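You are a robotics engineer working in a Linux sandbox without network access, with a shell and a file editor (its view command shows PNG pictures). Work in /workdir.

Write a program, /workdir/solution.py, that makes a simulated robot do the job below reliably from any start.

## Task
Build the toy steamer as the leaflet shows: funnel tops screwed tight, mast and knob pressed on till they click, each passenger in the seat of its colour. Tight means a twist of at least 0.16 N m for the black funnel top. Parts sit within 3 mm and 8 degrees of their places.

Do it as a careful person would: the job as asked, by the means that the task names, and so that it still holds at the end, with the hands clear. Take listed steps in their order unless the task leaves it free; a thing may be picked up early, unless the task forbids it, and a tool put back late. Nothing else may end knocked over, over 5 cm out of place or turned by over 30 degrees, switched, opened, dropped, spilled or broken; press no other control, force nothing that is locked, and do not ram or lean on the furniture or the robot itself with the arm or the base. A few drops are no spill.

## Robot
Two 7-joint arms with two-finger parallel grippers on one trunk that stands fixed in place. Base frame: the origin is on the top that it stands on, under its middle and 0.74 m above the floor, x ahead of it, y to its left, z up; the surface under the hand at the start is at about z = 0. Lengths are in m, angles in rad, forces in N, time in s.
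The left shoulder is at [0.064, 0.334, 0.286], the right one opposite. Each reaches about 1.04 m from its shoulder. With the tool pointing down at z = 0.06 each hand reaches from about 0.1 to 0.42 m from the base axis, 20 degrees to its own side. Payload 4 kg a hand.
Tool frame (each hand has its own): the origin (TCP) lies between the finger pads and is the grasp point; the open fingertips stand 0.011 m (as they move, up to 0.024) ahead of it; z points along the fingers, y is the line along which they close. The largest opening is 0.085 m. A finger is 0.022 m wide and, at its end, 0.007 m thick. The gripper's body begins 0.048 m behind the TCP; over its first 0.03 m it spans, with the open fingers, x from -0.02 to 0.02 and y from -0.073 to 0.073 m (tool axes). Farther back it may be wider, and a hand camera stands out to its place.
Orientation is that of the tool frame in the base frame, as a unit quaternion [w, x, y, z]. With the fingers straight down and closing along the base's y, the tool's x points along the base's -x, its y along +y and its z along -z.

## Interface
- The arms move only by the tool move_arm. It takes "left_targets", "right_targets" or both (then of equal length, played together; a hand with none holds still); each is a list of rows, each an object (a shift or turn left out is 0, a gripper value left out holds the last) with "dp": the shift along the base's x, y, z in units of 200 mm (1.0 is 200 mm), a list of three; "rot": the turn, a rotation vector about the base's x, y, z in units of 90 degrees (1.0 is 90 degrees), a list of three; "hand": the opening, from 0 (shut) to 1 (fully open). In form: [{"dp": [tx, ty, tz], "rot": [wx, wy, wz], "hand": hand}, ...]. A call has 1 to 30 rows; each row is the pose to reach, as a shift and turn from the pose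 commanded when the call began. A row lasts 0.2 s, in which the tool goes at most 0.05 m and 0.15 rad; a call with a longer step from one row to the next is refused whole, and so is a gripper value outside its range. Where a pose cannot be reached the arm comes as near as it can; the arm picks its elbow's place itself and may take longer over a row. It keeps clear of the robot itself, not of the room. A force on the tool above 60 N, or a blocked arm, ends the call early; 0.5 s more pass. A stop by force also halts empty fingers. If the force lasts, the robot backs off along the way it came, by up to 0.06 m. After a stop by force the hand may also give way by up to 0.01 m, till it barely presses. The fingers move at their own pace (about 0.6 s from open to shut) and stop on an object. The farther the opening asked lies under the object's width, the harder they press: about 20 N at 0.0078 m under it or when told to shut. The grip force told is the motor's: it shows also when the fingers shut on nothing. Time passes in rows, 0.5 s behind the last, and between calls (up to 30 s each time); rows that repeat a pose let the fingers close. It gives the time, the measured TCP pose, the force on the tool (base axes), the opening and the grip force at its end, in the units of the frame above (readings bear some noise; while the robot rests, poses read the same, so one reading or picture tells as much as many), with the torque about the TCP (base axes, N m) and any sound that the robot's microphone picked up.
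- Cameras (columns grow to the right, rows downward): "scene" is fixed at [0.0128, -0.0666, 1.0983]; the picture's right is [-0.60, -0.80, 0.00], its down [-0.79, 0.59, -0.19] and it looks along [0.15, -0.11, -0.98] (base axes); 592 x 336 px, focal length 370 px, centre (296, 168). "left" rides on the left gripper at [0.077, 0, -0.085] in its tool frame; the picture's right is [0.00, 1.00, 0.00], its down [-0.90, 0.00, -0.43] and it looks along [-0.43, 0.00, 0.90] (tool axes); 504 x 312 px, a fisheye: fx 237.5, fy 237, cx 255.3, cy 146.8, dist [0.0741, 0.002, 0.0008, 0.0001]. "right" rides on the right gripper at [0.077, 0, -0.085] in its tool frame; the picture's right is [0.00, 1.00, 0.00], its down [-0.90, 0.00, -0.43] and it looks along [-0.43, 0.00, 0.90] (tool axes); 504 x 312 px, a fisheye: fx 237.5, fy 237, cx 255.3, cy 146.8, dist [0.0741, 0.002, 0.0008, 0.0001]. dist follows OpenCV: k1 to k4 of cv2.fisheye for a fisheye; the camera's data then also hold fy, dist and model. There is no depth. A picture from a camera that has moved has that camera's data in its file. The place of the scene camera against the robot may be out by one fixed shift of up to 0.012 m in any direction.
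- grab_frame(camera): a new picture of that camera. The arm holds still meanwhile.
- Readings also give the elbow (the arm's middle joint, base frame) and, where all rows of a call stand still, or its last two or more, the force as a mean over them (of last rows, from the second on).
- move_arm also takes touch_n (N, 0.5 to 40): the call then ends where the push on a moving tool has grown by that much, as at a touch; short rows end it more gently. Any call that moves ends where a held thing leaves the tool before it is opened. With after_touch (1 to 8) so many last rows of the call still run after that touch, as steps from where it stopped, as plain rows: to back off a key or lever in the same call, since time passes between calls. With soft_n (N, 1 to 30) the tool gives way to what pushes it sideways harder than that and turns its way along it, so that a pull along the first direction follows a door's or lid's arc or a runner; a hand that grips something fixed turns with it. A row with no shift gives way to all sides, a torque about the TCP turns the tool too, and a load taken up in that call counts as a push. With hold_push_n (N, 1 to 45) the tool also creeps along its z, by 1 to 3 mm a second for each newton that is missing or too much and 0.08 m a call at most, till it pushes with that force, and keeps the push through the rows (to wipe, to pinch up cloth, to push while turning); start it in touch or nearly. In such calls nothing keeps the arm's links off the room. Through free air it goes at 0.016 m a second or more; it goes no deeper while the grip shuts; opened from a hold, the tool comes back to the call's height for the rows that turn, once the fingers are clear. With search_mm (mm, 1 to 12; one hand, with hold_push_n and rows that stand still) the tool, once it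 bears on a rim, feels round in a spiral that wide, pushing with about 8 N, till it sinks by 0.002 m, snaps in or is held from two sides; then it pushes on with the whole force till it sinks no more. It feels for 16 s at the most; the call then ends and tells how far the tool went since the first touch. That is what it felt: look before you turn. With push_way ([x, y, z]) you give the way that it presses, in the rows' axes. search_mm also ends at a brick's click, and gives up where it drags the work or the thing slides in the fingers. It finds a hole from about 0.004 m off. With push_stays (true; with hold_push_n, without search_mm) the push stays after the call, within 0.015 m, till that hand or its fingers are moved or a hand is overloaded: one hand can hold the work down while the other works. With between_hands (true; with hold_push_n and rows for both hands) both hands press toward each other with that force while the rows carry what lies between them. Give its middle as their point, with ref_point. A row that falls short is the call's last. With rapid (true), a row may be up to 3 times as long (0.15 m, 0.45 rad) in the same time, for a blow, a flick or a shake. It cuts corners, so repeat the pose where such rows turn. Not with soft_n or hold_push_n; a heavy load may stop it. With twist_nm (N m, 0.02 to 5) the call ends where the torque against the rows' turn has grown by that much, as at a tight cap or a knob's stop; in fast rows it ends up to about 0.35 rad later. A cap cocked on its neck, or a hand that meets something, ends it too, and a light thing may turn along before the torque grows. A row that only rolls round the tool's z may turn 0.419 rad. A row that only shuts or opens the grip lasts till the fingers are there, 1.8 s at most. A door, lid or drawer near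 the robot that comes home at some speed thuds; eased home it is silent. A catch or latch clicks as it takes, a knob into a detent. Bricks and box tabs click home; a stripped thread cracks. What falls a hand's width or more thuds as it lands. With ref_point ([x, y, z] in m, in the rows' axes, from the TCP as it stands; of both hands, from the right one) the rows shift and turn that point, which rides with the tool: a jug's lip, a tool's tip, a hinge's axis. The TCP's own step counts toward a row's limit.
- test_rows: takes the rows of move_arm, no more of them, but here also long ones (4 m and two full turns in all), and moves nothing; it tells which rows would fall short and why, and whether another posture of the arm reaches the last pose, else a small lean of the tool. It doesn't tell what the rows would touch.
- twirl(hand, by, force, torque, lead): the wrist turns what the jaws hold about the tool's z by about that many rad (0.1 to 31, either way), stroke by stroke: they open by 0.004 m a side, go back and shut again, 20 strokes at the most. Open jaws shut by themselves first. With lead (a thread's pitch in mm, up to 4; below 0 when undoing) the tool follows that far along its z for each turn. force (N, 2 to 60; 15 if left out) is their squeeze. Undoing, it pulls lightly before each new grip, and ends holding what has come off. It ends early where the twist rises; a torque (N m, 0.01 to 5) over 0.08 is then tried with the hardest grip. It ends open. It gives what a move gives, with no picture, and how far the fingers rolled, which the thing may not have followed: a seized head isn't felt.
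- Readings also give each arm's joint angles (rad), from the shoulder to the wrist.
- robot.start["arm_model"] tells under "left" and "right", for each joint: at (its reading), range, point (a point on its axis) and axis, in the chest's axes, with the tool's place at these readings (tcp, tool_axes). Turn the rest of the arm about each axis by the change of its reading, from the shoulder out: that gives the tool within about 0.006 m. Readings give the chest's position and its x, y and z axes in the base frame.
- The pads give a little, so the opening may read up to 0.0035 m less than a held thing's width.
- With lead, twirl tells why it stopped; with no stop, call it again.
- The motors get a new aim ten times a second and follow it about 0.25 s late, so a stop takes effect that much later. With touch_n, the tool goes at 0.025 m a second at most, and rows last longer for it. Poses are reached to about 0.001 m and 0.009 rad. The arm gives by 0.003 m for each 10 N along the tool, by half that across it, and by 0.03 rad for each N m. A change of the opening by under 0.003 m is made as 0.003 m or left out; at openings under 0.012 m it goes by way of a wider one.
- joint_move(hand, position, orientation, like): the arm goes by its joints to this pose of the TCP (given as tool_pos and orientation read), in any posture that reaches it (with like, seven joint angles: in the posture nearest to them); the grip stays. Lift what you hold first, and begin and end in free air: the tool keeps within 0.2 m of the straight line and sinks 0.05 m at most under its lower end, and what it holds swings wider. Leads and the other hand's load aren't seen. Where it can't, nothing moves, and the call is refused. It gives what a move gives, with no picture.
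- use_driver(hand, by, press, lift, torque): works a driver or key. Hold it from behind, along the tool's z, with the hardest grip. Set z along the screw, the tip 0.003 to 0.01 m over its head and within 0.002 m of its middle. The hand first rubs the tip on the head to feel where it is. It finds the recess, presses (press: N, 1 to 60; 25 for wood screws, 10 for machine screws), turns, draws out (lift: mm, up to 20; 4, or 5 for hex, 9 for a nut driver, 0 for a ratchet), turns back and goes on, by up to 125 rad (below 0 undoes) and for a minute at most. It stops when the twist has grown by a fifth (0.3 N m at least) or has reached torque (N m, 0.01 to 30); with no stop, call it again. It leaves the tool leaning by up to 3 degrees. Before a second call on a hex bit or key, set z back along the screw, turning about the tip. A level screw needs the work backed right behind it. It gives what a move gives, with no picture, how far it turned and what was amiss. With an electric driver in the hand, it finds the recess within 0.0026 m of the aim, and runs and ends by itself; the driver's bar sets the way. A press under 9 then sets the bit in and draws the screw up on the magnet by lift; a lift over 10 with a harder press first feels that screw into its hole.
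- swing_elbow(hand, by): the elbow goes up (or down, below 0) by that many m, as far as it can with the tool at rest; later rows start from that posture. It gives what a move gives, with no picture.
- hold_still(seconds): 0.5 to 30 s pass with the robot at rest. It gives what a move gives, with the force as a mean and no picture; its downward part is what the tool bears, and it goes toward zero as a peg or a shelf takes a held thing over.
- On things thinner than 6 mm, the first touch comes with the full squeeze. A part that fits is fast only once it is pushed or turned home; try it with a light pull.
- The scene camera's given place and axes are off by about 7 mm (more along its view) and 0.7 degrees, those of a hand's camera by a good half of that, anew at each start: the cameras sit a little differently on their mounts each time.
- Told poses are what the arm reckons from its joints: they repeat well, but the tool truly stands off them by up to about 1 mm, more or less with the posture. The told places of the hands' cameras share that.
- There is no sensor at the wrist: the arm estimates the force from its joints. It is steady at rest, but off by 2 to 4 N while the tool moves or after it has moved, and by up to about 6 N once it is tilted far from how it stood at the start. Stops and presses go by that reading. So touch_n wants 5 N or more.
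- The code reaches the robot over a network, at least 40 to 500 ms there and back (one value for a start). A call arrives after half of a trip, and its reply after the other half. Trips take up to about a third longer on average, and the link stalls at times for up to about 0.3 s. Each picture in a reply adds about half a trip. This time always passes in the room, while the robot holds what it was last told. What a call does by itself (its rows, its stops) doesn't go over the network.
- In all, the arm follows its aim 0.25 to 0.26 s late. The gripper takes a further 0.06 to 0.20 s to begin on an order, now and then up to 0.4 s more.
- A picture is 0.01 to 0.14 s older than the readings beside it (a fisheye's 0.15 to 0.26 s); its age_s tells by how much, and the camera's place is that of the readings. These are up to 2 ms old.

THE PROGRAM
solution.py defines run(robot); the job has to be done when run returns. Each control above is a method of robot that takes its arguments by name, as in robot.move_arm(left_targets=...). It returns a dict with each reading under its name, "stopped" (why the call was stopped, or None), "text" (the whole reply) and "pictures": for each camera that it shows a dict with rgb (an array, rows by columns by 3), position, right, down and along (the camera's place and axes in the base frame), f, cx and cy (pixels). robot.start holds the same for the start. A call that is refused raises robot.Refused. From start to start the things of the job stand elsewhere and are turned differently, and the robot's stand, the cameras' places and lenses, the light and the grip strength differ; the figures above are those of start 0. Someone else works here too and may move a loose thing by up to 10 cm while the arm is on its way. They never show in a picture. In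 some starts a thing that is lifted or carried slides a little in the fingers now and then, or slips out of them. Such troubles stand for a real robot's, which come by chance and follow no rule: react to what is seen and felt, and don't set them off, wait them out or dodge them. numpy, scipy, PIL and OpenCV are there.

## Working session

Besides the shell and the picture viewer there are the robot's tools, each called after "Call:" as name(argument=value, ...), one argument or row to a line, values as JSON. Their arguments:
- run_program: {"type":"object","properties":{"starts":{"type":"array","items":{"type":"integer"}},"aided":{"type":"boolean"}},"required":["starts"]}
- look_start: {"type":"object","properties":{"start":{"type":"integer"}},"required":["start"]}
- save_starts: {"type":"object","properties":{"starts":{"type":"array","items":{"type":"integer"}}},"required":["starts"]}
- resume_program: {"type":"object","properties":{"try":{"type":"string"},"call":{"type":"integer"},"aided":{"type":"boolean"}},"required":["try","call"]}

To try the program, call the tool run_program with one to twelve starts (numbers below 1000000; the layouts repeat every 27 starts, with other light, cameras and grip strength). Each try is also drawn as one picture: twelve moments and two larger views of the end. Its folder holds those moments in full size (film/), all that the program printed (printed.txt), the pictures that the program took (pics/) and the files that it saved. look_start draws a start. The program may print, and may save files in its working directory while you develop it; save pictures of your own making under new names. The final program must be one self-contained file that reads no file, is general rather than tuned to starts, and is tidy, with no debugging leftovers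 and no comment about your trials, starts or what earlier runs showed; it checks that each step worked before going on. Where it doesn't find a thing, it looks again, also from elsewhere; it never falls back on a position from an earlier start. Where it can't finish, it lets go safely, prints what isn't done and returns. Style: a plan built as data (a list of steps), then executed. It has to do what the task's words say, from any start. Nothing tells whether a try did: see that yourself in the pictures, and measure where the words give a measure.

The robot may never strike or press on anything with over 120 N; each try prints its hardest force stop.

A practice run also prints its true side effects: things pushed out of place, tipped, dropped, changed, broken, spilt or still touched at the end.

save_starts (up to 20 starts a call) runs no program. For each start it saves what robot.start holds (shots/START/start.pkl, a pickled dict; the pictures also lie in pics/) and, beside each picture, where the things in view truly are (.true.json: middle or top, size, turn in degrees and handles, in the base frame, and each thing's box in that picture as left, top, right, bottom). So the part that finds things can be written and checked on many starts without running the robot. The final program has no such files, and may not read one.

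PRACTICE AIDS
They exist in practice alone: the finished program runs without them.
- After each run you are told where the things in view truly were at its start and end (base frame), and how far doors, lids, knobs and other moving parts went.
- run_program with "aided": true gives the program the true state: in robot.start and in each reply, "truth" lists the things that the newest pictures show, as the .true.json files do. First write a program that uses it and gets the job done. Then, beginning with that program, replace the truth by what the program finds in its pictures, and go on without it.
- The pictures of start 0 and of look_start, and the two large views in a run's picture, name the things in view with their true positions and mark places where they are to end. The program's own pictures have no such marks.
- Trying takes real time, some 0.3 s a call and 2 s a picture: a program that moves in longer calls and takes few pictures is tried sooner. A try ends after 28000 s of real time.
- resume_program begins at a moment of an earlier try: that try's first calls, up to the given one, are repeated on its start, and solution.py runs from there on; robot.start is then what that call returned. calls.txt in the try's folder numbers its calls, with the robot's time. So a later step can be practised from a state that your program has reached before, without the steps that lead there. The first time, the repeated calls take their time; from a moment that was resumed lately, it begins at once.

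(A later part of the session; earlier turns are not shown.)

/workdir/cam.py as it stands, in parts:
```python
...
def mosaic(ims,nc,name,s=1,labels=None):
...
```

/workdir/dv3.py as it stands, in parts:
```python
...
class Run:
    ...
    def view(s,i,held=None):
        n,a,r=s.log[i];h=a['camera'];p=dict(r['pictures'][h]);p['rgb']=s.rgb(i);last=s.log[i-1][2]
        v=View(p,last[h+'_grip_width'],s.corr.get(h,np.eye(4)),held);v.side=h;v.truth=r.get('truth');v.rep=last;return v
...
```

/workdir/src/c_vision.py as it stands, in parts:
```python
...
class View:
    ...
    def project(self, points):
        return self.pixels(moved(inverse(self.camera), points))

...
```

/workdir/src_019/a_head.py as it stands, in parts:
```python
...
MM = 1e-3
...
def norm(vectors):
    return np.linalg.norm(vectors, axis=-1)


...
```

Call:
run_program(
  starts=[9,10,19,21,18,5,11,24,26,17,2,4],
  aided=true,
)

```text
start 9: the program ran to its end; ended at 1650 s after 757 calls; force stops 0; side effects: none; picture: runs/020_start9/film.png
truly, at the start (base frame, m): toy steamer hull middle [0.31, -0.165, 0.069], turned -87.0 degrees; orange lifeboat middle [0.292, 0.207, 0.013], turned -90.0 degrees; orange lifeboat middle [0.292, 0.124, 0.013], turned -90.0 degrees; white saloon block middle [0.455, 0.195, 0.02], turned -90.0 degrees; blue upper deck middle [0.37, 0.195, 0.017], turned -90.0 degrees; tall wheelhouse middle [0.452, -0.423, 0.032], turned -90.0 degrees; low yellow cabin middle [0.292, 0.277, 0.019], turned -90.0 degrees; red funnel middle [0.225, 0.267, 0.022], turned -90.0 degrees; white funnel band middle [0.378, -0.423, 0.011], turned -90.0 degrees; red funnel middle [0.002, 0.228, 0.017], turned 72.0 degrees; white funnel band middle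 [0.304, -0.423, 0.011], turned -90.0 degrees; green lookout basket middle [0.378, -0.567, 0.013], turned -90.0 degrees; green peg passenger middle [0.304, -0.567, 0.03], turned -90.0 degrees; yellow peg passenger middle [0.23, -0.423, 0.03], turned -90.0 degrees; purple peg passenger middle [0.23, -0.495, 0.03], turned -90.0 degrees; blue peg passenger middle [0.23, -0.567, 0.03], turned -90.0 degrees
truly, at the end (base frame, m): toy steamer hull middle [0.309, -0.165, 0.069], turned -88.0 degrees; orange lifeboat middle [0.265, -0.149, 0.048], turned -88.0 degrees; orange lifeboat middle [0.352, -0.145, 0.048], turned -88.0 degrees; white saloon block middle [0.308, -0.148, 0.055], turned -88.0 degrees; blue upper deck middle [0.308, -0.148, 0.074], turned -87.0 degrees; tall wheelhouse middle [0.311, -0.233, 0.067], turned -88.0 degrees; low yellow cabin middle [0.305, -0.062, 0.054], turned -87.0 degrees; red funnel middle [0.31, -0.177, 0.095], turned 168.0 degrees; white funnel band middle [0.307, -0.117, 0.118], turned 23.0 degrees; red funnel middle [0.307, -0.117, 0.095], turned 130.0 degrees; white funnel band middle [0.31, -0.177, 0.118], turned 3.0 degrees; green lookout basket middle [0.315, -0.29, 0.12], turned -28.0 degrees; green peg passenger middle [0.269, -0.23, 0.065], turned -178.0 degrees; yellow peg passenger middle [0.354, -0.226, 0.065], turned -103.0 degrees; purple peg passenger middle [0.262, -0.066, 0.065], turned 93.0 degrees; blue peg passenger middle [0.347, -0.062, 0.065], turned 17.0 degrees
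Trouble: the funnel slipped out of the fingers.
The steamer is built.
758 calls, 2192 s, cpu 120 s

start 10: the program ran to its end; ended at 1312 s after 681 calls; force stops 0; side effects: none; picture: runs/020_start10/film.png
truly, at the start (base frame, m): toy steamer hull middle [0.3, -0.15, 0.069], turned -90.0 degrees; orange lifeboat middle [0.292, 0.207, 0.013], turned -90.0 degrees; orange lifeboat middle [0.292, 0.124, 0.013], turned -90.0 degrees; white saloon block middle [0.455, 0.195, 0.02], turned -90.0 degrees; blue upper deck middle [0.37, 0.195, 0.017], turned -90.0 degrees; tall wheelhouse middle [0.452, -0.423, 0.032], turned -90.0 degrees; low yellow cabin middle [0.292, 0.277, 0.019], turned -90.0 degrees; red funnel middle [0.026, 0.191, 0.017], turned -72.0 degrees; white funnel band middle [0.378, -0.423, 0.011], turned -90.0 degrees; red funnel middle [0.225, 0.195, 0.022], turned -90.0 degrees; white funnel band middle [0.304, -0.423, 0.011], turned -90.0 degrees; green lookout basket middle [0.378, -0.567, 0.013], turned -90.0 degrees; green peg passenger middle [0.304, -0.567, 0.03], turned -90.0 degrees; yellow peg passenger middle [0.23, -0.423, 0.03], turned -90.0 degrees; purple peg passenger middle [0.23, -0.495, 0.03], turned -90.0 degrees; blue peg passenger middle [0.23, -0.567, 0.03], turned -90.0 degrees
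truly, at the end (base frame, m): toy steamer hull middle [0.3, -0.15, 0.069], turned -90.0 degrees; orange lifeboat middle [0.256, -0.132, 0.048], turned -90.0 degrees; orange lifeboat middle [0.343, -0.132, 0.048], turned -90.0 degrees; white saloon block middle [0.3, -0.133, 0.055], turned -90.0 degrees; blue upper deck middle [0.299, -0.133, 0.074], turned -89.0 degrees; tall wheelhouse middle [0.299, -0.219, 0.067], turned -90.0 degrees; low yellow cabin middle [0.299, -0.047, 0.054], turned -90.0 degrees; red funnel middle [0.299, -0.102, 0.095], turned -13.0 degrees; white funnel band middle [0.299, -0.102, 0.118], turned 20.0 degrees; red funnel middle [0.3, -0.162, 0.095], turned -105.0 degrees; green lookout basket middle [0.3, -0.275, 0.12], turned -16.0 degrees; green peg passenger middle [0.257, -0.213, 0.065], turned -90.0 degrees; yellow peg passenger middle [0.342, -0.213, 0.065], turned -105.0 degrees; purple peg passenger middle [0.257, -0.05, 0.065], turned 75.0 degrees; blue peg passenger middle [0.341, -0.05, 0.065], turned 15.0 degrees; striped lifebuoy middle [0.299, 0.0, 0.046], turned -39.0 degrees
Trouble: the lifeboat or a thing beside it has been moved.
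The steamer is built.
682 calls, 1796 s, cpu 101 s

start 19: the program ran to its end; ended at 1278 s after 664 calls; force stops 0; side effects: none; picture: runs/020_start19/film.png
truly, at the start (base frame, m): toy steamer hull middle [0.309, -0.177, 0.069], turned -90.0 degrees; orange lifeboat middle [0.292, 0.207, 0.013], turned -90.0 degrees; orange lifeboat middle [0.292, 0.124, 0.013], turned -90.0 degrees; white saloon block middle [0.455, 0.195, 0.02], turned -90.0 degrees; blue upper deck middle [0.37, 0.195, 0.017], turned -90.0 degrees; tall wheelhouse middle [0.452, -0.423, 0.032], turned -90.0 degrees; low yellow cabin middle [0.292, 0.277, 0.019], turned -90.0 degrees; red funnel middle [0.15, 0.308, 0.017], turned -70.0 degrees; white funnel band middle [0.378, -0.423, 0.011], turned -90.0 degrees; red funnel middle [0.225, 0.195, 0.022], turned -90.0 degrees; white funnel band middle [0.304, -0.423, 0.011], turned -90.0 degrees; green lookout basket middle [0.378, -0.567, 0.013], turned -90.0 degrees; green peg passenger middle [0.304, -0.567, 0.03], turned -90.0 degrees; yellow peg passenger middle [0.23, -0.423, 0.03], turned -90.0 degrees; purple peg passenger middle [0.23, -0.495, 0.03], turned -90.0 degrees; blue peg passenger middle [0.23, -0.567, 0.03], turned -90.0 degrees
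truly, at the end (base frame, m): toy steamer hull middle [0.308, -0.177, 0.069], turned -90.0 degrees; orange lifeboat middle [0.264, -0.16, 0.048], turned -90.0 degrees; orange lifeboat middle [0.352, -0.159, 0.048], turned -89.0 degrees; white saloon block middle [0.309, -0.16, 0.055], turned -89.0 degrees; blue upper deck middle [0.309, -0.16, 0.074], turned -90.0 degrees; tall wheelhouse middle [0.308, -0.246, 0.067], turned -90.0 degrees; low yellow cabin middle [0.308, -0.074, 0.054], turned -90.0 degrees; red funnel middle [0.307, -0.129, 0.095], turned -56.0 degrees; white funnel band middle [0.308, -0.13, 0.118], turned 20.0 degrees; red funnel middle [0.309, -0.19, 0.095], turned -105.0 degrees; white funnel band middle [0.309, -0.189, 0.118], turned 5.0 degrees; green lookout basket middle [0.309, -0.302, 0.12], turned -30.0 degrees; green peg passenger middle [0.266, -0.241, 0.065], turned -179.0 degrees; yellow peg passenger middle [0.351, -0.24, 0.065], turned -105.0 degrees; purple peg passenger middle [0.266, -0.077, 0.065], turned 76.0 degrees; blue peg passenger middle [0.35, -0.076, 0.065], turned 15.0 degrees
The steamer is built.
665 calls, 1776 s, cpu 76 s

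start 21: the program ran to its end; ended at 1426 s after 685 calls; force stops 0; side effects: none; picture: runs/020_start21/film.png
truly, at the start (base frame, m): toy steamer hull middle [0.313, -0.177, 0.069], turned -92.0 degrees; orange lifeboat middle [0.292, 0.207, 0.013], turned -90.0 degrees; orange lifeboat middle [0.292, 0.124, 0.013], turned -90.0 degrees; white saloon block middle [0.455, 0.195, 0.02], turned -90.0 degrees; blue upper deck middle [0.37, 0.195, 0.017], turned -90.0 degrees; tall wheelhouse middle [0.452, -0.423, 0.032], turned -90.0 degrees; low yellow cabin middle [0.292, 0.277, 0.019], turned -90.0 degrees; red funnel middle [0.032, 0.196, 0.017], turned -121.0 degrees; white funnel band middle [0.378, -0.423, 0.011], turned -90.0 degrees; red funnel middle [0.225, 0.195, 0.022], turned -90.0 degrees; white funnel band middle [0.304, -0.423, 0.011], turned -90.0 degrees; green lookout basket middle [0.378, -0.567, 0.013], turned -90.0 degrees; green peg passenger middle [0.304, -0.567, 0.03], turned -90.0 degrees; yellow peg passenger middle [0.23, -0.423, 0.03], turned -90.0 degrees; purple peg passenger middle [0.23, -0.495, 0.03], turned -90.0 degrees; blue peg passenger middle [0.23, -0.567, 0.03], turned -90.0 degrees
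truly, at the end (base frame, m): toy steamer hull middle [0.312, -0.177, 0.069], turned -92.0 degrees; orange lifeboat middle [0.269, -0.158, 0.048], turned -91.0 degrees; orange lifeboat middle [0.357, -0.16, 0.048], turned -91.0 degrees; white saloon block middle [0.313, -0.16, 0.055], turned -91.0 degrees; blue upper deck middle [0.312, -0.16, 0.074], turned -91.0 degrees; tall wheelhouse middle [0.311, -0.245, 0.067], turned -91.0 degrees; low yellow cabin middle [0.315, -0.073, 0.054], turned -92.0 degrees; red funnel middle [0.314, -0.129, 0.095], turned -70.0 degrees; white funnel band middle [0.313, -0.129, 0.118], turned 16.0 degrees; red funnel middle [0.312, -0.189, 0.095], turned -107.0 degrees; green lookout basket middle [0.309, -0.302, 0.12], turned -18.0 degrees; green peg passenger middle [0.268, -0.239, 0.065], turned 179.0 degrees; yellow peg passenger middle [0.353, -0.242, 0.065], turned -107.0 degrees; purple peg passenger middle [0.273, -0.075, 0.065], turned 73.0 degrees; blue peg passenger middle [0.357, -0.077, 0.065], turned 13.0 degrees; striped lifebuoy middle [0.316, -0.026, 0.046], turned -40.0 degrees
Trouble: the lifeboat or a thing beside it has been moved.
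Trouble: the funnel or a thing beside it has been moved.
The steamer is built.
686 calls, 1888 s, cpu 88 s

start 18: the program ran to its end; ended at 1486 s after 662 calls; force stops 0; side effects: none; picture: runs/020_start18/film.png
truly, at the start (base frame, m): toy steamer hull middle [0.3, -0.2, 0.069], turned -90.0 degrees; orange lifeboat middle [0.292, 0.157, 0.013], turned -90.0 degrees; orange lifeboat middle [0.292, 0.074, 0.013], turned -90.0 degrees; white saloon block middle [0.455, 0.145, 0.02], turned -90.0 degrees; blue upper deck middle [0.37, 0.145, 0.017], turned -90.0 degrees; tall wheelhouse middle [0.452, -0.473, 0.032], turned -90.0 degrees; low yellow cabin middle [0.292, 0.227, 0.019], turned -90.0 degrees; red funnel middle [0.225, 0.217, 0.022], turned -90.0 degrees; white funnel band middle [0.378, -0.473, 0.011], turned -90.0 degrees; red funnel middle [0.083, 0.151, 0.017], turned -74.0 degrees; white funnel band middle [0.304, -0.473, 0.011], turned -90.0 degrees; green lookout basket middle [0.378, -0.617, 0.013], turned -90.0 degrees; green peg passenger middle [0.304, -0.617, 0.03], turned -90.0 degrees; yellow peg passenger middle [0.23, -0.473, 0.03], turned -90.0 degrees; purple peg passenger middle [0.23, -0.545, 0.03], turned -90.0 degrees; blue peg passenger middle [0.23, -0.617, 0.03], turned -90.0 degrees
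truly, at the end (base frame, m): toy steamer hull middle [0.3, -0.2, 0.069], turned -90.0 degrees; orange lifeboat middle [0.256, -0.181, 0.048], turned -90.0 degrees; orange lifeboat middle [0.344, -0.182, 0.048], turned -90.0 degrees; white saloon block middle [0.3, -0.182, 0.055], turned -90.0 degrees; blue upper deck middle [0.3, -0.182, 0.074], turned -90.0 degrees; tall wheelhouse middle [0.3, -0.268, 0.067], turned -90.0 degrees; low yellow cabin middle [0.3, -0.096, 0.054], turned -90.0 degrees; red funnel middle [0.301, -0.152, 0.095], turned -130.0 degrees; white funnel band middle [0.301, -0.151, 0.118], turned 4.0 degrees; red funnel middle [0.3, -0.211, 0.095], turned -135.0 degrees; green lookout basket middle [0.3, -0.324, 0.12], turned -31.0 degrees; green peg passenger middle [0.258, -0.263, 0.065], turned -90.0 degrees; yellow peg passenger middle [0.343, -0.262, 0.065], turned -105.0 degrees; purple peg passenger middle [0.258, -0.098, 0.065], turned 165.0 degrees; blue peg passenger middle [0.343, -0.098, 0.065], turned 15.0 degrees; striped lifebuoy middle [0.3, -0.048, 0.046], turned -38.0 degrees
The steamer is built.
663 calls, 2178 s, cpu 82 s

start 5: the program ran to its end; ended at 1245 s after 630 calls; force stops 0; side effects: none; picture: runs/020_start5/film.png
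truly, at the start (base frame, m): toy steamer hull middle [0.3, -0.1, 0.069], turned -90.0 degrees; orange lifeboat middle [0.292, 0.257, 0.013], turned -90.0 degrees; orange lifeboat middle [0.292, 0.174, 0.013], turned -90.0 degrees; white saloon block middle [0.455, 0.245, 0.02], turned -90.0 degrees; blue upper deck middle [0.37, 0.245, 0.017], turned -90.0 degrees; tall wheelhouse middle [0.452, -0.373, 0.032], turned -90.0 degrees; low yellow cabin middle [0.292, 0.327, 0.019], turned -90.0 degrees; red funnel middle [0.153, 0.358, 0.017], turned 180.0 degrees; white funnel band middle [0.378, -0.373, 0.011], turned -90.0 degrees; red funnel middle [0.225, 0.245, 0.022], turned -90.0 degrees; white funnel band middle [0.304, -0.373, 0.011], turned -90.0 degrees; green lookout basket middle [0.378, -0.517, 0.013], turned -90.0 degrees; green peg passenger middle [0.304, -0.517, 0.03], turned -90.0 degrees; yellow peg passenger middle [0.23, -0.373, 0.03], turned -90.0 degrees; purple peg passenger middle [0.23, -0.445, 0.03], turned -90.0 degrees; blue peg passenger middle [0.23, -0.517, 0.03], turned -90.0 degrees
truly, at the end (base frame, m): toy steamer hull middle [0.3, -0.1, 0.069], turned -90.0 degrees; orange lifeboat middle [0.256, -0.081, 0.048], turned -90.0 degrees; orange lifeboat middle [0.343, -0.081, 0.048], turned -90.0 degrees; white saloon block middle [0.3, -0.082, 0.055], turned -90.0 degrees; blue upper deck middle [0.3, -0.082, 0.074], turned -90.0 degrees; tall wheelhouse middle [0.3, -0.168, 0.067], turned -90.0 degrees; low yellow cabin middle [0.3, 0.004, 0.054], turned -90.0 degrees; red funnel middle [0.3, -0.052, 0.095], turned 157.0 degrees; white funnel band middle [0.3, -0.052, 0.118], turned 21.0 degrees; red funnel middle [0.3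, -0.112, 0.095], turned -113.0 degrees; green lookout basket middle [0.3, -0.224, 0.12], turned -2.0 degrees; green peg passenger middle [0.257, -0.163, 0.065], turned -75.0 degrees; yellow peg passenger middle [0.342, -0.163, 0.065], turned -105.0 degrees; purple peg passenger middle [0.257, 0.001, 0.065], turned 76.0 degrees; blue peg passenger middle [0.342, 0.001, 0.065], turned 15.0 degrees; striped lifebuoy middle [0.299, 0.05, 0.046], turned -39.0 degrees
The steamer is built.
631 calls, 1778 s, cpu 76 s

start 11: the program ran to its end; ended at 1253 s after 662 calls; force stops 0; side effects: none; picture: runs/020_start11/film.png
truly, at the start (base frame, m): toy steamer hull middle [0.307, -0.155, 0.069], turned -88.0 degrees; orange lifeboat middle [0.292, 0.207, 0.013], turned -90.0 degrees; orange lifeboat middle [0.292, 0.124, 0.013], turned -90.0 degrees; white saloon block middle [0.455, 0.195, 0.02], turned -90.0 degrees; blue upper deck middle [0.37, 0.195, 0.017], turned -90.0 degrees; tall wheelhouse middle [0.452, -0.423, 0.032], turned -90.0 degrees; low yellow cabin middle [0.292, 0.277, 0.019], turned -90.0 degrees; red funnel middle [0.204, 0.283, 0.022], turned -13.0 degrees; white funnel band middle [0.378, -0.423, 0.011], turned -90.0 degrees; red funnel middle [0.135, 0.202, 0.017], turned -19.0 degrees; white funnel band middle [0.304, -0.423, 0.011], turned -90.0 degrees; green lookout basket middle [0.378, -0.567, 0.013], turned -90.0 degrees; green peg passenger middle [0.304, -0.567, 0.03], turned -90.0 degrees; yellow peg passenger middle [0.23, -0.423, 0.03], turned -90.0 degrees; purple peg passenger middle [0.23, -0.495, 0.03], turned -90.0 degrees; blue peg passenger middle [0.23, -0.567, 0.03], turned -90.0 degrees
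truly, at the end (base frame, m): toy steamer hull middle [0.307, -0.155, 0.069], turned -88.0 degrees; orange lifeboat middle [0.262, -0.137, 0.048], turned -88.0 degrees; orange lifeboat middle [0.351, -0.135, 0.048], turned -88.0 degrees; white saloon block middle [0.307, -0.137, 0.055], turned -88.0 degrees; blue upper deck middle [0.306, -0.137, 0.074], turned -88.0 degrees; tall wheelhouse middle [0.309, -0.223, 0.067], turned -88.0 degrees; low yellow cabin middle [0.304, -0.051, 0.054], turned -88.0 degrees; red funnel middle [0.306, -0.107, 0.095], turned -87.0 degrees; white funnel band middle [0.306, -0.106, 0.118], turned 21.0 degrees; red funnel middle [0.308, -0.167, 0.095], turned 27.0 degrees; green lookout basket middle [0.311, -0.279, 0.12], turned -22.0 degrees; green peg passenger middle [0.266, -0.219, 0.065], turned -88.0 degrees; yellow peg passenger middle [0.351, -0.216, 0.065], turned -103.0 degrees; purple peg passenger middle [0.262, -0.055, 0.065], turned 76.0 degrees; blue peg passenger middle [0.347, -0.052, 0.065], turned 17.0 degrees; striped lifebuoy middle [0.302, -0.004, 0.046], turned -37.0 degrees
The steamer is built.
663 calls, 1776 s, cpu 77 s

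start 24: the program ran to its end; ended at 1232 s after 651 calls; force stops 0; side effects: none; picture: runs/020_start24/film.png
truly, at the start (base frame, m): toy steamer hull middle [0.306, -0.212, 0.069], turned -91.0 degrees; orange lifeboat middle [0.292, 0.157, 0.013], turned -90.0 degrees; orange lifeboat middle [0.292, 0.074, 0.013], turned -90.0 degrees; white saloon block middle [0.455, 0.145, 0.02], turned -90.0 degrees; blue upper deck middle [0.37, 0.145, 0.017], turned -90.0 degrees; tall wheelhouse middle [0.452, -0.473, 0.032], turned -90.0 degrees; low yellow cabin middle [0.292, 0.227, 0.019], turned -90.0 degrees; red funnel middle [0.225, 0.217, 0.022], turned -90.0 degrees; white funnel band middle [0.378, -0.473, 0.011], turned -90.0 degrees; red funnel middle [0.225, 0.145, 0.022], turned -90.0 degrees; white funnel band middle [0.304, -0.473, 0.011], turned -90.0 degrees; green lookout basket middle [0.378, -0.617, 0.013], turned -90.0 degrees; green peg passenger middle [0.304, -0.617, 0.03], turned -90.0 degrees; yellow peg passenger middle [0.23, -0.473, 0.03], turned -90.0 degrees; purple peg passenger middle [0.23, -0.545, 0.03], turned -90.0 degrees; blue peg passenger middle [0.23, -0.617, 0.03], turned -90.0 degrees
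truly, at the end (base frame, m): toy steamer hull middle [0.306, -0.212, 0.069], turned -91.0 degrees; orange lifeboat middle [0.263, -0.193, 0.048], turned -91.0 degrees; orange lifeboat middle [0.351, -0.195, 0.048], turned -91.0 degrees; white saloon block middle [0.307, -0.195, 0.055], turned -91.0 degrees; blue upper deck middle [0.307, -0.195, 0.074], turned -91.0 degrees; tall wheelhouse middle [0.304, -0.28, 0.067], turned -92.0 degrees; low yellow cabin middle [0.309, -0.108, 0.054], turned -91.0 degrees; red funnel middle [0.308, -0.164, 0.095], turned -129.0 degrees; white funnel band middle [0.307, -0.165, 0.118], turned 4.0 degrees; red funnel middle [0.306, -0.224, 0.095], turned -107.0 degrees; green lookout basket middle [0.304, -0.337, 0.12], turned -32.0 degrees; green peg passenger middle [0.262, -0.275, 0.065], turned 178.0 degrees; yellow peg passenger middle [0.347, -0.277, 0.065], turned -107.0 degrees; purple peg passenger middle [0.267, -0.11, 0.065], turned 163.0 degrees; blue peg passenger middle [0.351, -0.112, 0.065], turned 13.0 degrees; striped lifebuoy middle [0.31, -0.06, 0.046], turned -40.0 degrees
The steamer is built.
652 calls, 1699 s, cpu 80 s

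start 26: the program ran to its end; ended at 1415 s after 654 calls; force stops 0; side effects: none; picture: runs/020_start26/film.png
truly, at the start (base frame, m): toy steamer hull middle [0.3, -0.15, 0.069], turned -90.0 degrees; orange lifeboat middle [0.292, 0.207, 0.013], turned -90.0 degrees; orange lifeboat middle [0.292, 0.124, 0.013], turned -90.0 degrees; white saloon block middle [0.455, 0.195, 0.02], turned -90.0 degrees; blue upper deck middle [0.37, 0.195, 0.017], turned -90.0 degrees; tall wheelhouse middle [0.452, -0.423, 0.032], turned -90.0 degrees; low yellow cabin middle [0.292, 0.277, 0.019], turned -90.0 degrees; red funnel middle [0.225, 0.267, 0.022], turned -90.0 degrees; white funnel band middle [0.378, -0.423, 0.011], turned -90.0 degrees; red funnel middle [0.225, 0.195, 0.022], turned -90.0 degrees; white funnel band middle [0.304, -0.423, 0.011], turned -90.0 degrees; green lookout basket middle [0.378, -0.567, 0.013], turned -90.0 degrees; green peg passenger middle [0.304, -0.567, 0.03], turned -90.0 degrees; yellow peg passenger middle [0.23, -0.423, 0.03], turned -90.0 degrees; purple peg passenger middle [0.23, -0.495, 0.03], turned -90.0 degrees; blue peg passenger middle [0.23, -0.567, 0.03], turned -90.0 degrees
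truly, at the end (base frame, m): toy steamer hull middle [0.299, -0.15, 0.069], turned -90.0 degrees; orange lifeboat middle [0.256, -0.132, 0.048], turned -90.0 degrees; orange lifeboat middle [0.343, -0.131, 0.048], turned -90.0 degrees; white saloon block middle [0.299, -0.132, 0.055], turned -89.0 degrees; blue upper deck middle [0.299, -0.132, 0.074], turned -89.0 degrees; tall wheelhouse middle [0.299, -0.217, 0.067], turned -90.0 degrees; low yellow cabin middle [0.298, -0.046, 0.054], turned -89.0 degrees; red funnel middle [0.299, -0.101, 0.095], turned -143.0 degrees; white funnel band middle [0.299, -0.102, 0.118], turned 20.0 degrees; red funnel middle [0.299, -0.162, 0.095], turned -105.0 degrees; white funnel band middle [0.299, -0.162, 0.118], turned 6.0 degrees; green lookout basket middle [0.3, -0.274, 0.12], turned -15.0 degrees; green peg passenger middle [0.257, -0.214, 0.065], turned -90.0 degrees; yellow peg passenger middle [0.342, -0.212, 0.065], turned -105.0 degrees; purple peg passenger middle [0.256, -0.049, 0.065], turned 61.0 degrees; blue peg passenger middle [0.341, -0.049, 0.065], turned 15.0 degrees
The steamer is built.
655 calls, 1869 s, cpu 75 s

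start 17: the program ran to its end; ended at 1529 s after 665 calls; force stops 0; side effects: none; picture: runs/020_start17/film.png
truly, at the start (base frame, m): toy steamer hull middle [0.308, -0.154, 0.069], turned -90.0 degrees; orange lifeboat middle [0.292, 0.207, 0.013], turned -90.0 degrees; orange lifeboat middle [0.292, 0.124, 0.013], turned -90.0 degrees; white saloon block middle [0.455, 0.195, 0.02], turned -90.0 degrees; blue upper deck middle [0.37, 0.195, 0.017], turned -90.0 degrees; tall wheelhouse middle [0.452, -0.423, 0.032], turned -90.0 degrees; low yellow cabin middle [0.292, 0.277, 0.019], turned -90.0 degrees; red funnel middle [0.126, 0.269, 0.017], turned 18.0 degrees; white funnel band middle [0.378, -0.423, 0.011], turned -90.0 degrees; red funnel middle [0.225, 0.195, 0.022], turned -90.0 degrees; white funnel band middle [0.304, -0.423, 0.011], turned -90.0 degrees; green lookout basket middle [0.378, -0.567, 0.013], turned -90.0 degrees; green peg passenger middle [0.304, -0.567, 0.03], turned -90.0 degrees; yellow peg passenger middle [0.23, -0.423, 0.03], turned -90.0 degrees; purple peg passenger middle [0.23, -0.495, 0.03], turned -90.0 degrees; blue peg passenger middle [0.23, -0.567, 0.03], turned -90.0 degrees
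truly, at the end (base frame, m): toy steamer hull middle [0.308, -0.154, 0.069], turned -90.0 degrees; orange lifeboat middle [0.264, -0.136, 0.048], turned -90.0 degrees; orange lifeboat middle [0.352, -0.136, 0.048], turned -90.0 degrees; white saloon block middle [0.308, -0.137, 0.055], turned -90.0 degrees; blue upper deck middle [0.308, -0.137, 0.074], turned -90.0 degrees; tall wheelhouse middle [0.308, -0.222, 0.067], turned -91.0 degrees; low yellow cabin middle [0.308, -0.051, 0.054], turned -90.0 degrees; red funnel middle [0.308, -0.106, 0.095], turned 67.0 degrees; white funnel band middle [0.308, -0.106, 0.118], turned 19.0 degrees; red funnel middle [0.308, -0.166, 0.095], turned -105.0 degrees; green lookout basket middle [0.308, -0.279, 0.12], turned -16.0 degrees; green peg passenger middle [0.266, -0.218, 0.065], turned -180.0 degrees; yellow peg passenger middle [0.35, -0.217, 0.065], turned -105.0 degrees; purple peg passenger middle [0.266, -0.053, 0.065], turned 75.0 degrees; blue peg passenger middle [0.351, -0.053, 0.065], turned 15.0 degrees; striped lifebuoy middle [0.309, -0.003, 0.046], turned -39.0 degrees
The steamer is built.
666 calls, 2068 s, cpu 77 s

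start 2: the program ran to its end; ended at 1346 s after 658 calls; force stops 0; side effects: none; picture: runs/020_start2/film.png
truly, at the start (base frame, m): toy steamer hull middle [0.3, -0.15, 0.069], turned -90.0 degrees; orange lifeboat middle [0.292, 0.207, 0.013], turned -90.0 degrees; orange lifeboat middle [0.292, 0.124, 0.013], turned -90.0 degrees; white saloon block middle [0.455, 0.195, 0.02], turned -90.0 degrees; blue upper deck middle [0.37, 0.195, 0.017], turned -90.0 degrees; tall wheelhouse middle [0.452, -0.423, 0.032], turned -90.0 degrees; low yellow cabin middle [0.292, 0.277, 0.019], turned -90.0 degrees; red funnel middle [0.125, 0.235, 0.017], turned 137.0 degrees; white funnel band middle [0.378, -0.423, 0.011], turned -90.0 degrees; red funnel middle [0.225, 0.195, 0.022], turned -90.0 degrees; white funnel band middle [0.304, -0.423, 0.011], turned -90.0 degrees; green lookout basket middle [0.378, -0.567, 0.013], turned -90.0 degrees; green peg passenger middle [0.304, -0.567, 0.03], turned -90.0 degrees; yellow peg passenger middle [0.23, -0.423, 0.03], turned -90.0 degrees; purple peg passenger middle [0.23, -0.495, 0.03], turned -90.0 degrees; blue peg passenger middle [0.23, -0.567, 0.03], turned -90.0 degrees
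truly, at the end (base frame, m): toy steamer hull middle [0.299, -0.15, 0.069], turned -90.0 degrees; orange lifeboat middle [0.256, -0.131, 0.048], turned -90.0 degrees; orange lifeboat middle [0.343, -0.132, 0.048], turned -90.0 degrees; white saloon block middle [0.299, -0.132, 0.055], turned -90.0 degrees; blue upper deck middle [0.299, -0.132, 0.074], turned -90.0 degrees; tall wheelhouse middle [0.299, -0.218, 0.067], turned -90.0 degrees; low yellow cabin middle [0.299, -0.046, 0.054], turned -90.0 degrees; red funnel middle [0.299, -0.101, 0.095], turned -158.0 degrees; white funnel band middle [0.299, -0.102, 0.118], turned 22.0 degrees; red funnel middle [0.3, -0.161, 0.095], turned -106.0 degrees; white funnel band middle [0.299, -0.162, 0.118], turned 6.0 degrees; green lookout basket middle [0.3, -0.274, 0.12], turned -16.0 degrees; green peg passenger middle [0.258, -0.213, 0.065], turned -90.0 degrees; yellow peg passenger middle [0.342, -0.213, 0.065], turned -118.0 degrees; purple peg passenger middle [0.257, -0.05, 0.065], turned 75.0 degrees; blue peg passenger middle [0.341, -0.049, 0.065], turned 15.0 degrees
The steamer is built.
659 calls, 1869 s, cpu 76 s

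start 4: the program ran to its end; ended at 1313 s after 659 calls; force stops 0; side effects: none; picture: runs/020_start4/film.png
truly, at the start (base frame, m): toy steamer hull middle [0.314, -0.165, 0.069], turned -93.0 degrees; orange lifeboat middle [0.292, 0.207, 0.013], turned -90.0 degrees; orange lifeboat middle [0.292, 0.124, 0.013], turned -90.0 degrees; white saloon block middle [0.455, 0.195, 0.02], turned -90.0 degrees; blue upper deck middle [0.37, 0.195, 0.017], turned -90.0 degrees; tall wheelhouse middle [0.452, -0.423, 0.032], turned -90.0 degrees; low yellow cabin middle [0.292, 0.277, 0.019], turned -90.0 degrees; red funnel middle [0.124, 0.227, 0.017], turned -44.0 degrees; white funnel band middle [0.378, -0.423, 0.011], turned -90.0 degrees; red funnel middle [0.225, 0.195, 0.022], turned -90.0 degrees; white funnel band middle [0.304, -0.423, 0.011], turned -90.0 degrees; green lookout basket middle [0.378, -0.567, 0.013], turned -90.0 degrees; green peg passenger middle [0.304, -0.567, 0.03], turned -90.0 degrees; yellow peg passenger middle [0.23, -0.423, 0.03], turned -90.0 degrees; purple peg passenger middle [0.23, -0.495, 0.03], turned -90.0 degrees; blue peg passenger middle [0.23, -0.567, 0.03], turned -90.0 degrees
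truly, at the end (base frame, m): toy steamer hull middle [0.313, -0.165, 0.069], turned -93.0 degrees; orange lifeboat middle [0.271, -0.144, 0.048], turned -93.0 degrees; orange lifeboat middle [0.359, -0.149, 0.048], turned -93.0 degrees; white saloon block middle [0.314, -0.147, 0.055], turned -93.0 degrees; blue upper deck middle [0.315, -0.147, 0.074], turned -93.0 degrees; tall wheelhouse middle [0.31, -0.232, 0.067], turned -93.0 degrees; low yellow cabin middle [0.319, -0.061, 0.054], turned -93.0 degrees; red funnel middle [0.316, -0.117, 0.095], turned 20.0 degrees; white funnel band middle [0.316, -0.117, 0.118], turned 19.0 degrees; red funnel middle [0.313, -0.176, 0.095], turned -108.0 degrees; green lookout basket middle [0.307, -0.289, 0.12], turned -24.0 degrees; green peg passenger middle [0.268, -0.226, 0.065], turned -93.0 degrees; yellow peg passenger middle [0.353, -0.229, 0.065], turned -108.0 degrees; purple peg passenger middle [0.277, -0.062, 0.065], turned 72.0 degrees; blue peg passenger middle [0.36, -0.066, 0.065], turned 12.0 degrees; striped lifebuoy middle [0.321, -0.014, 0.046], turned -41.0 degrees
The steamer is built.
660 calls, 1791 s, cpu 73 s
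```

```bash
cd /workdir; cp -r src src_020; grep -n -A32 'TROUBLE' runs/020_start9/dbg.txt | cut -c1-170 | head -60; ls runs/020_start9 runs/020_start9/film
```

```text
222: 307 TROUBLE the funnel slipped out of the fingers
223- 307 hunt [0.01 0.21 0.  ] ['funnel']
224- 308 cross left 0.27 0 [-0.05  0.21  0.25]
225- 311 cross left 0.34 0 [0.01 0.19 0.34]
226- 316 seen funnel [ 99.93 242.51  14.65] 90.00 [1.00 e0.95 c0.83] True
227- 316 grip left [112.29 233.95  27.42] yaw -34.68 lean 30.00 open 44.00 cost 3.75
228- 316 grip left [424.85 -79.73  36.23] yaw -43.04 lean 0.00 open 44.00 cost 3.75
229- 316 cross left 0.22 0 [0.11 0.23 0.14]
230- 320 look funnel [0.16 0.46 0.  ] [1.00 e0.96 c0.92]
231- 324 look funnel [-0.29 -0.2   0.  ] [1.00 e0.92 c0.80]
232- 327 shut 34.00 [ 0.1  -0.12  0.56]
233- 328 gripped [ 2.46 -0.   -0.  ] [0.48 e0.89 c0.65]
234- 329 cross left 0.26 0 [ 0.42 -0.08  0.26]
235- 334 in hand [-0.2   0.    0.14] [0.48 e0.94 c0.97]
236- 336   >> move_arm None stopped in row 9 (left hand): the force on the tool changed by as much as was asked; the commanded pose now li
237- 338 grip left [431.65 -62.73  31.68] yaw -133.04 lean -45.00 open 53.30 cost 4.96
238- 338 grip left [424.42 -58.72  37.06] yaw 75.00 lean 45.00 open 53.30 cost 4.96
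239- 338 cross left 0.09 0 [ 0.43 -0.06  0.14]
240- 342 look funnel [-3.97  4.11  0.  ] [1.00 e0.90 c0.99]
241- 346 look funnel [-0.47  0.21  0.  ] [1.00 e0.84 c1.00]
242- 349 shut 27.60 [ 0.17 -0.08  0.57]
243- 350 gripped [ 0.04 -0.47 -0.02] [0.60 e0.78 c1.00]
244- 351 cross left 0.10 0 [ 0.42 -0.06  0.1 ]
245- 356 in hand [-0.01  0.34 -0.05] [0.59 e0.77 c1.00]
246- 360 grip left [420.   -75.2   36.26] yaw -45.00 lean -0.00 open 53.30 cost 0.00
247- 360 grip left [ 307.76 -117.39  114.26] yaw -57.56 lean -0.00 open 53.30 cost 0.00
248- 360 cross left 0.11 0 [ 0.42 -0.08  0.14]
249- 365 look funnel [-0.69  0.1   0.  ] [1.00 e0.98 c1.00]
250- 369 look funnel [-0.39 -0.51  0.  ] [1.00 e0.95 c0.91]
251- 372 shut 29.70 [-0.17 -0.05  0.14]
252- 373 gripped [ 0.04 -0.54 -0.05] [0.61 e0.85 c0.90]
253- 374 cross left 0.09 0 [ 0.31 -0.12  0.22]
254- 378 hull [-0.59  0.07  0.  ] -0.13 [0.54 e0.94 c0.83]
runs/020_start9:
calls.txt
dbg.txt
film
film.png
log.pkl
pics
printed.txt
solution.py

runs/020_start9/film:
00_0s.png
01_50s.png
02_94s.png
03_151s.png
04_267s.png
05_369s.png
06_512s.png
07_710s.png
08_1024s.png
09_1238s.png
10_1448s.png
11_1650s.png
```

View /workdir/runs/020_start9/film.png

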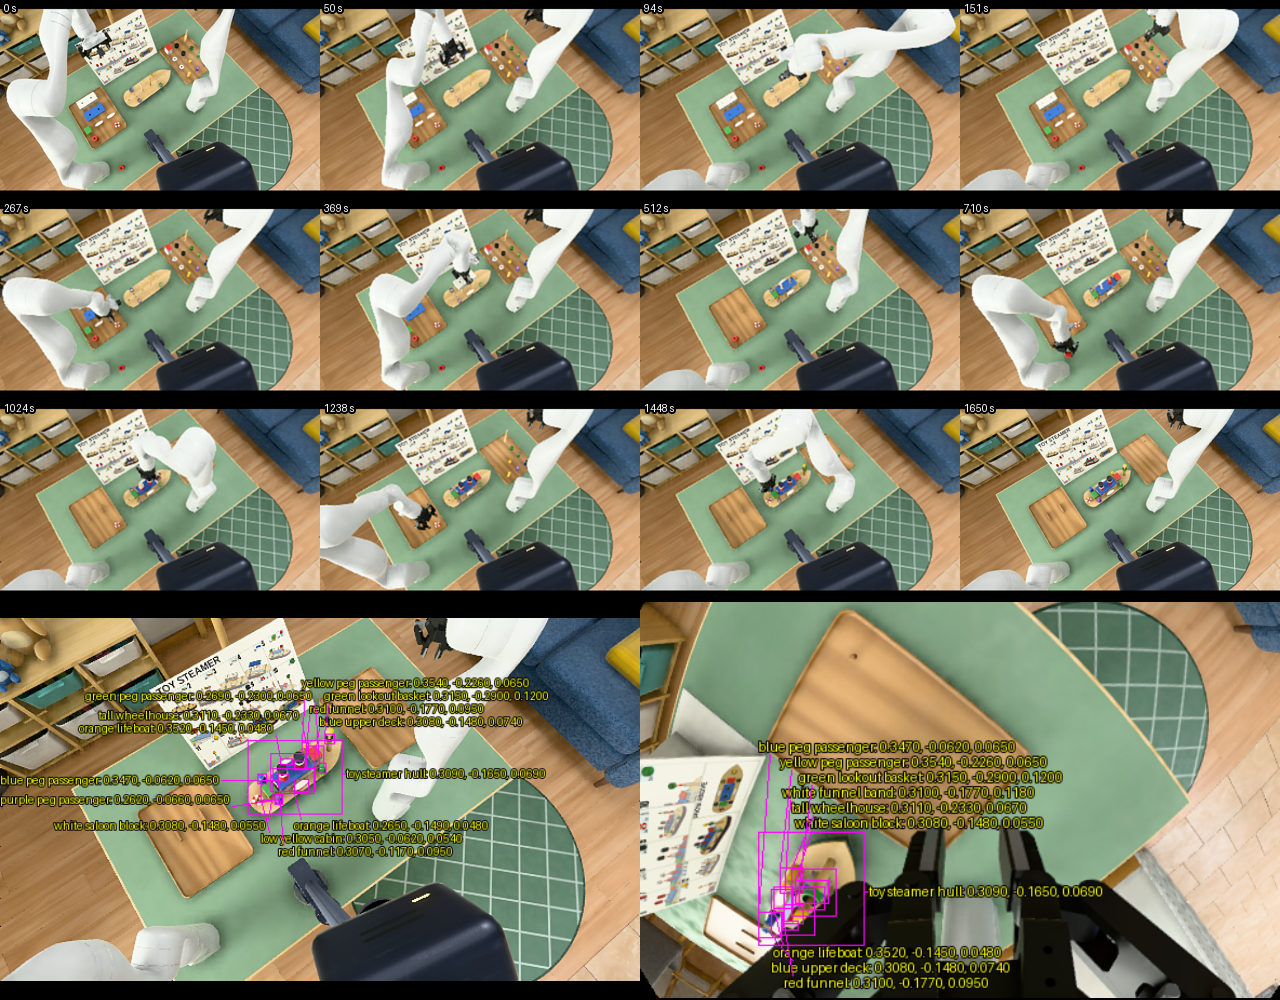

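```bash
cd /workdir; cat drops.py; python drops.py $(ls runs | grep ^018) 2>&1 | cut -c1-230; cat ih.py | head -30
```

```text
import pickle,sys,re,numpy as np
for run in sys.argv[1:]:
    log=pickle.load(open(f'/workdir/runs/{run}/log.pkl','rb'));L=open(f'/workdir/runs/{run}/dbg.txt').read().split('\n');print('--',run)
    secs=[];
    for l in L:
        if '=====' in l: secs.append([])
        if secs and l: secs[-1].append(l)
    for s in secs:
        name=s[0].split('===== ')[1].split(' (')[0];d=[l for l in s if ' DROP ' in l];failed=any('FAILED' in l for l in s)
        if not d and not failed: continue
        tr=[l.split('TROUBLE ')[1].replace('the '+name,'~').replace('the ','')[:26] for l in s if 'TROUBLE' in l]
        tr=[t for i,t in enumerate(tr) if (i==0 or t!=tr[i-1]) and 'slipped' not in t]
        land=seen=''
        if d:
            i=int(d[0].split()[0]);p=np.array(re.search(r'\[(.*)\]',d[0])[1].split(),float)/1000
            for j in range(i+4,min(len(log),i+40)):
                if log[j][0]=='grab_frame':
                    c=[x for x in log[j][2].get('truth',[]) if name.split()[-1] in x['name'].split()[-1] and (name.split()[-1]!='passenger' or name.split()[0] in x['name'])]
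                    if c: x=min(c,key=lambda x:np.hypot(*(np.array(x['centre'])-p)[:2]));land=f"{[round(1000*v) for v in x['centre']]} t{x['tilt']}";break
            sn=[l for l in s if ' seen '+name in l and 'True' in l and int(l.split()[0])>i]
            if sn: m=re.search(r'(\d+) seen .*?\[(.*?)\] ([\d.]+) (\[.*\])',sn[0]);seen=f"+{int(m[1])-i} {np.array(m[2].split(),float).round().astype(int).tolist()} t{float(m[3]):.0f} {m[4][6:-1]}"
            land=f'@{i} z{p[2]*1000:.0f} '+land
        print('XX' if failed else 'ok',name[:9],land.replace(', ',','),'|',seen.replace(', ',','),'|',';'.join(tr)[:70])
-- 018_start0
XX lifeboat @98 z80 [280,44,10] t90 | +10 [280,43,10] t90 e0.66 c0.76 | there is no way to take ~ 
ok saloon @123 z88  | +10 [437,216,20] t0 e0.93 c0.93 | 
XX upper dec @176 z140 [348,53,15] t9 | +10 [347,52,16] t0 e0.89 c0.96 | there is no way to take ~ 
ok wheelhous @227 z107 [452,-423,32] t0 | +10 [453,-422,32] t0 e0.81 c0.89 | 
ok lifebuoy @278 z104 [214,116,11] t0 | +10 [214,115,10] t0 e0.83 c1.00 | 
XX mast @329 z80  | +17 [276,-170,81] t86 e0.63 c0.99 | right arm did not get ther;~ or a thing beside it has;~ was not where 
ok blue pass @385 z98 [279,-441,14] t90 | +10 [280,-441,14] t90 e0.79 c0.72 | 
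XX green pas @543 z98 [282,-250,49] t90 |  | ~ is nowhere to be seen
-- 018_start11
ok lifeboat @70 z89 [323,-80,48] t180 | +22 [-122,278,8] t0 e0.57 c0.76 | 
XX lifeboat  |  | right arm has no free way 
XX saloon @136 z174  | +10 [465,-73,15] t0 e0.95 c0.95 | left arm did not get there
XX cabin @284 z95 [314,-14,57] t88 | +35 [314,-13,58] t85 e0.92 c0.81 | left arm did not get there;~ or a thing beside it has
XX knob @590 z99  | +10 [223,-528,16] t0 e0.88 c0.98 | ~ did not stay on;fingers did not close on ~;~ was not where it had be
ok purple pa @729 z61 [230,-494,30] t0 | +10 [231,-495,30] t0 e0.91 c0.96 | 
-- 018_start2
XX lifeboat @69 z124 [314,32,8] t0 | +10 [314,31,8] t0 e0.97 c0.77 | there is no way to take ~ 
XX lifeboat  |  | there is no way to take ~ 
XX upper dec @122 z172 [458,-33,4] t0 | +10 [459,-34,2] t0 e0.91 c1.00 | there is no way to take ~ 
XX cabin @147 z93 [308,352,21] t88 | +10 [308,352,21] t90 e0.74 c0.88 | ~ or a thing beside it has;there is no way to take ~ 
ok basket @616 z194 [372,-351,8] t180 | +9 [372,-351,8] t0 e0.88 c1.00 | right arm did not get ther
XX blue pass @757 z164 [422,59,9] t90 | +11 [423,58,9] t90 e0.77 c0.80 | there is no way to take ~ 
XX green pas @843 z145 [264,-256,65] t0 | +10 [265,-256,53] t178 e0.97 c0.80 | there is no way to take ~ 
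-- 018_start4
XX lifeboat @69 z98 [426,-20,10] t90 | +10 [427,-21,10] t90 e0.69 c0.85 | fingers did not close on ~;~ or a thing beside it has;fingers did not 
XX lifeboat  |  | fingers did not close on ~;~ or a thing beside it has;fingers did not 
XX cabin @245 z82 [321,189,26] t88 | +10 [319,190,26] t90 e0.64 c0.60 | there is no way to take ~ 
ok funnel @714 z170 [124,227,17] t0 |  | 
XX funnel  |  | ~ is nowhere to be seen
ok funnel ba @951 z171 [303,-240,100] t0 | +10 [304,-240,100] t2 e1.00 c1.00 | 
ok lifebuoy @1057 z111  |  | 
XX mast @1086 z102  | +19 [373,-354,8] t90 e0.90 c0.99 | there is no way to take ~ 
ok blue pass @1119 z107 [400,-132,9] t90 | +20 [401,-132,9] t90 e0.74 c0.82 | 
-- 018_start5
ok lifeboat @68 z104 [314,41,48] t0 | +10 [368,177,14] t90 e0.70 c0.65 | ~ was not where it had bee;left arm did not get there
XX lifeboat @168 z125 [268,-38,50] t90 | +28 [371,177,14] t90 e0.73 c0.68 | ~ or a thing beside it has;~ was not where it had bee
XX saloon @294 z167  | +10 [400,54,15] t0 e0.86 c0.89 | left arm did not get there
ok cabin @488 z99 [298,45,59] t24 | +64 [298,44,63] t31 e0.81 c0.71 | ~ is nowhere to be seen
XX lifebuoy @644 z106  | +20 [230,86,17] t90 e0.88 c0.92 | fingers did not close on ~;left arm did not get there;fingers did not 
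ok mast @735 z99  | +10 [323,-232,58] t180 e0.76 c1.00 | ~ or a thing beside it has;left arm did not get there
ok basket @865 z128 [454,-478,18] t90 | +10 [454,-476,19] t90 e0.79 c0.94 | ~ or a thing beside it has
XX knob @952 z161  | +10 [310,-311,11] t0 e0.99 c1.00 | fingers did not close on ~;fingers met something on t
ok purple pa @1052 z97 [174,-271,9] t90 | +10 [174,-270,9] t90 e0.80 c0.71 | 
XX yellow pa @1177 z124 [455,-206,9] t90 | +19 [456,-205,9] t90 e0.63 c0.90 | there is no way to take ~ 
-- 018_start6
ok saloon @140 z115  | +10 [422,89,31] t0 e0.88 c0.95 | ~ was not where it had bee
ok upper dec @216 z101 [359,125,17] t1 | +10 [359,126,17] t0 e0.99 c0.98 | 
XX cabin @269 z103 [308,-55,69] t100 | +19 [309,-54,67] t100 e0.76 c0.78 | there is no way to take ~ 
XX wheelhous @303 z69 [371,-418,33] t90 | +16 [370,-412,36] t84 e0.70 c0.84 | ~ was not where it had bee;there is no way to take ~ 
ok funnel @681 z99 [323,97,22] t0 | +10 [322,98,22] t0 e0.94 c1.00 | 
ok funnel @734 z132 [138,162,14] t90 | +10 [139,163,15] t90 e0.92 c0.82 | 
XX funnel ba @831 z125 [265,-326,14] t90 | +10 [264,-326,15] t90 e0.84 c0.98 | there is no way to take ~ 
XX funnel ba  |  | there is no way to take ~ 
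ok lifebuoy @856 z111  | +10 [275,56,5] t0 e0.88 c1.00 | 
XX mast @909 z96  | +10 [254,-607,13] t90 e0.62 c1.00 | ~ or a thing beside it has;~ was not where it had bee;~ or a thing bes
exec(open('dv3.py').read())
ALL={s.name:s for s in [BOAT,SALOON,DECK,CABIN,WHEELHOUSE,FUNNEL,BAND,TOP,BUOY,MAST,BASKET,KNOB,*PASSENGERS.values()]}
NAMES.update({'wooden mast':MAST,'yellow knob':KNOB,'striped lifebuoy':BUOY,'black funnel top':TOP})
def episodes(run):
    R=Run(run);eps=[];lean=None;second=False
    for l in R.dbg:
        w=l.split()
        if len(w)<2: continue
        if w[1]=='grip':
            if not second: lean=float(w[w.index('lean')+1])
            second=not second
        elif w[1]=='look': name=l.split('look ')[1].split(' [')[0]
        elif w[1]=='gripped': eps.append([ALL[name],lean,[int(w[0])]])
        elif w[1]=='in' and eps and eps[-1][2][-1]!=int(w[0]): eps[-1][2].append(int(w[0]))
    return R,[e for e in eps if abs(abs(e[1])-45)>1]
def truth_rel(v,sh):
    c=[x for x in v.truth or [] if NAMES.get(x['name']) is sh and norm(np.array(x['centre'])-v.tool[:3,3])<0.05]
    return (moved(inverse(v.tool),c[0]['centre'])*1000,c[0]['tilt']) if c else None
```

```bash
cd /workdir; cat > t30.py <<'EOF'
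exec(open('hc2.py').read())
ims=[];labs=[]
for run,i,p in [('018_start11',590,(223,-528,16)),('018_start5',952,(310,-311,11)),('018_start2',616,(372,-351,8)),('018_start2',843,(264,-256,65))]:
    R=Run(run);ids=[j for j in R.frames if j>i][:5]
    for j in ids:
        v=R.view(j);c=v.project(np.array(p)*MM);s=240/60;M=np.array([[s,0,120-s*c[0]],[0,s,120-s*c[1]]])
        ims.append(cv2.warpAffine(v.rgb,M,(240,240),flags=cv2.INTER_CUBIC).clip(0,255).astype(np.uint8));labs.append(f'{run[9:]}:{j} {norm(v.camera[:3,3]-np.array(p)*MM):.2f}')
mosaic(ims,5,'v/a.png',1,labels=labs)
EOF
python t30.py; grep -A28 'DROP knob' runs/018_start5/dbg.txt | cut -c1-150
```

```text
 952 DROP knob share 0.54 lean 0.00 [ 307.51 -313.19  160.93]
 953   >> move_arm thud None
 954 TROUBLE the knob slipped out of the fingers
 955 hunt [ 0.31 -0.31  0.  ] ['knob']
 956 cross right 0.22 [ 0.29 -0.31  0.26]
 959 cross right 0.22 [ 0.3  -0.33  0.22]
 962 seen knob [ 309.79 -310.63   10.85] 0.00 [1.00 e0.99 c1.00] True
 962 grip right [ 311.34 -310.63   28.66] yaw 0.00 lean 5.00 open 45.60 cost 3.49
 962 grip right [ 311.71 -202.07  178.36] yaw 31.87 lean 5.00 open 45.60 cost 3.49
 962 cross right 0.13 [ 0.31 -0.31  0.13]
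 966 look knob [ 0.68 -0.26  0.  ] [1.00 e0.97 c1.00]
 970 look knob [-0.68  0.08  0.  ] [1.00 e0.89 c1.00]
 973 shut 24.90 [ 0.21 -0.35  0.82]
 974 TROUBLE the fingers did not close on the knob
 975 grip right [ 311.34 -310.81   28.66] yaw 0.00 lean 5.00 open 45.60 cost 3.49
 975 grip right [ 311.71 -202.07  178.36] yaw 31.87 lean 5.00 open 45.60 cost 3.49
 975 cross right 0.13 [ 0.31 -0.31  0.13]
 979 look knob [0.39 2.54 0.  ] [1.00 e0.94 c1.00]
 983 look knob [-0.4  -0.29  0.  ] [1.00 e0.93 c1.00]
 986 shut 24.90 [ 0.45 -0.2   0.68]
 987 TROUBLE the fingers did not close on the knob
 988 grip right [ 309.77 -308.55   27.79] yaw -90.00 lean -0.00 open 31.60 cost 4.12
 988 grip right [ 310.4  -202.89  177.49] yaw 31.87 lean -0.00 open 31.60 cost 4.12
 988 cross right 0.13 [ 0.31 -0.31  0.13]
 992 look knob [0.11 3.04 0.  ] [1.00 e0.87 c0.98]
 992 follow yellow passenger [-4.84 27.1   0.  ] [1.00 e0.80 c0.99]
 996 look knob [-0.03 -0.38  0.  ] [1.00 e0.82 c0.91]
 998   >> move_arm None stopped in row 9 (right hand): the force on the tool changed by as much as was asked; the commanded pose now l
 998 TROUBLE the fingers met something on their way to the knob
```

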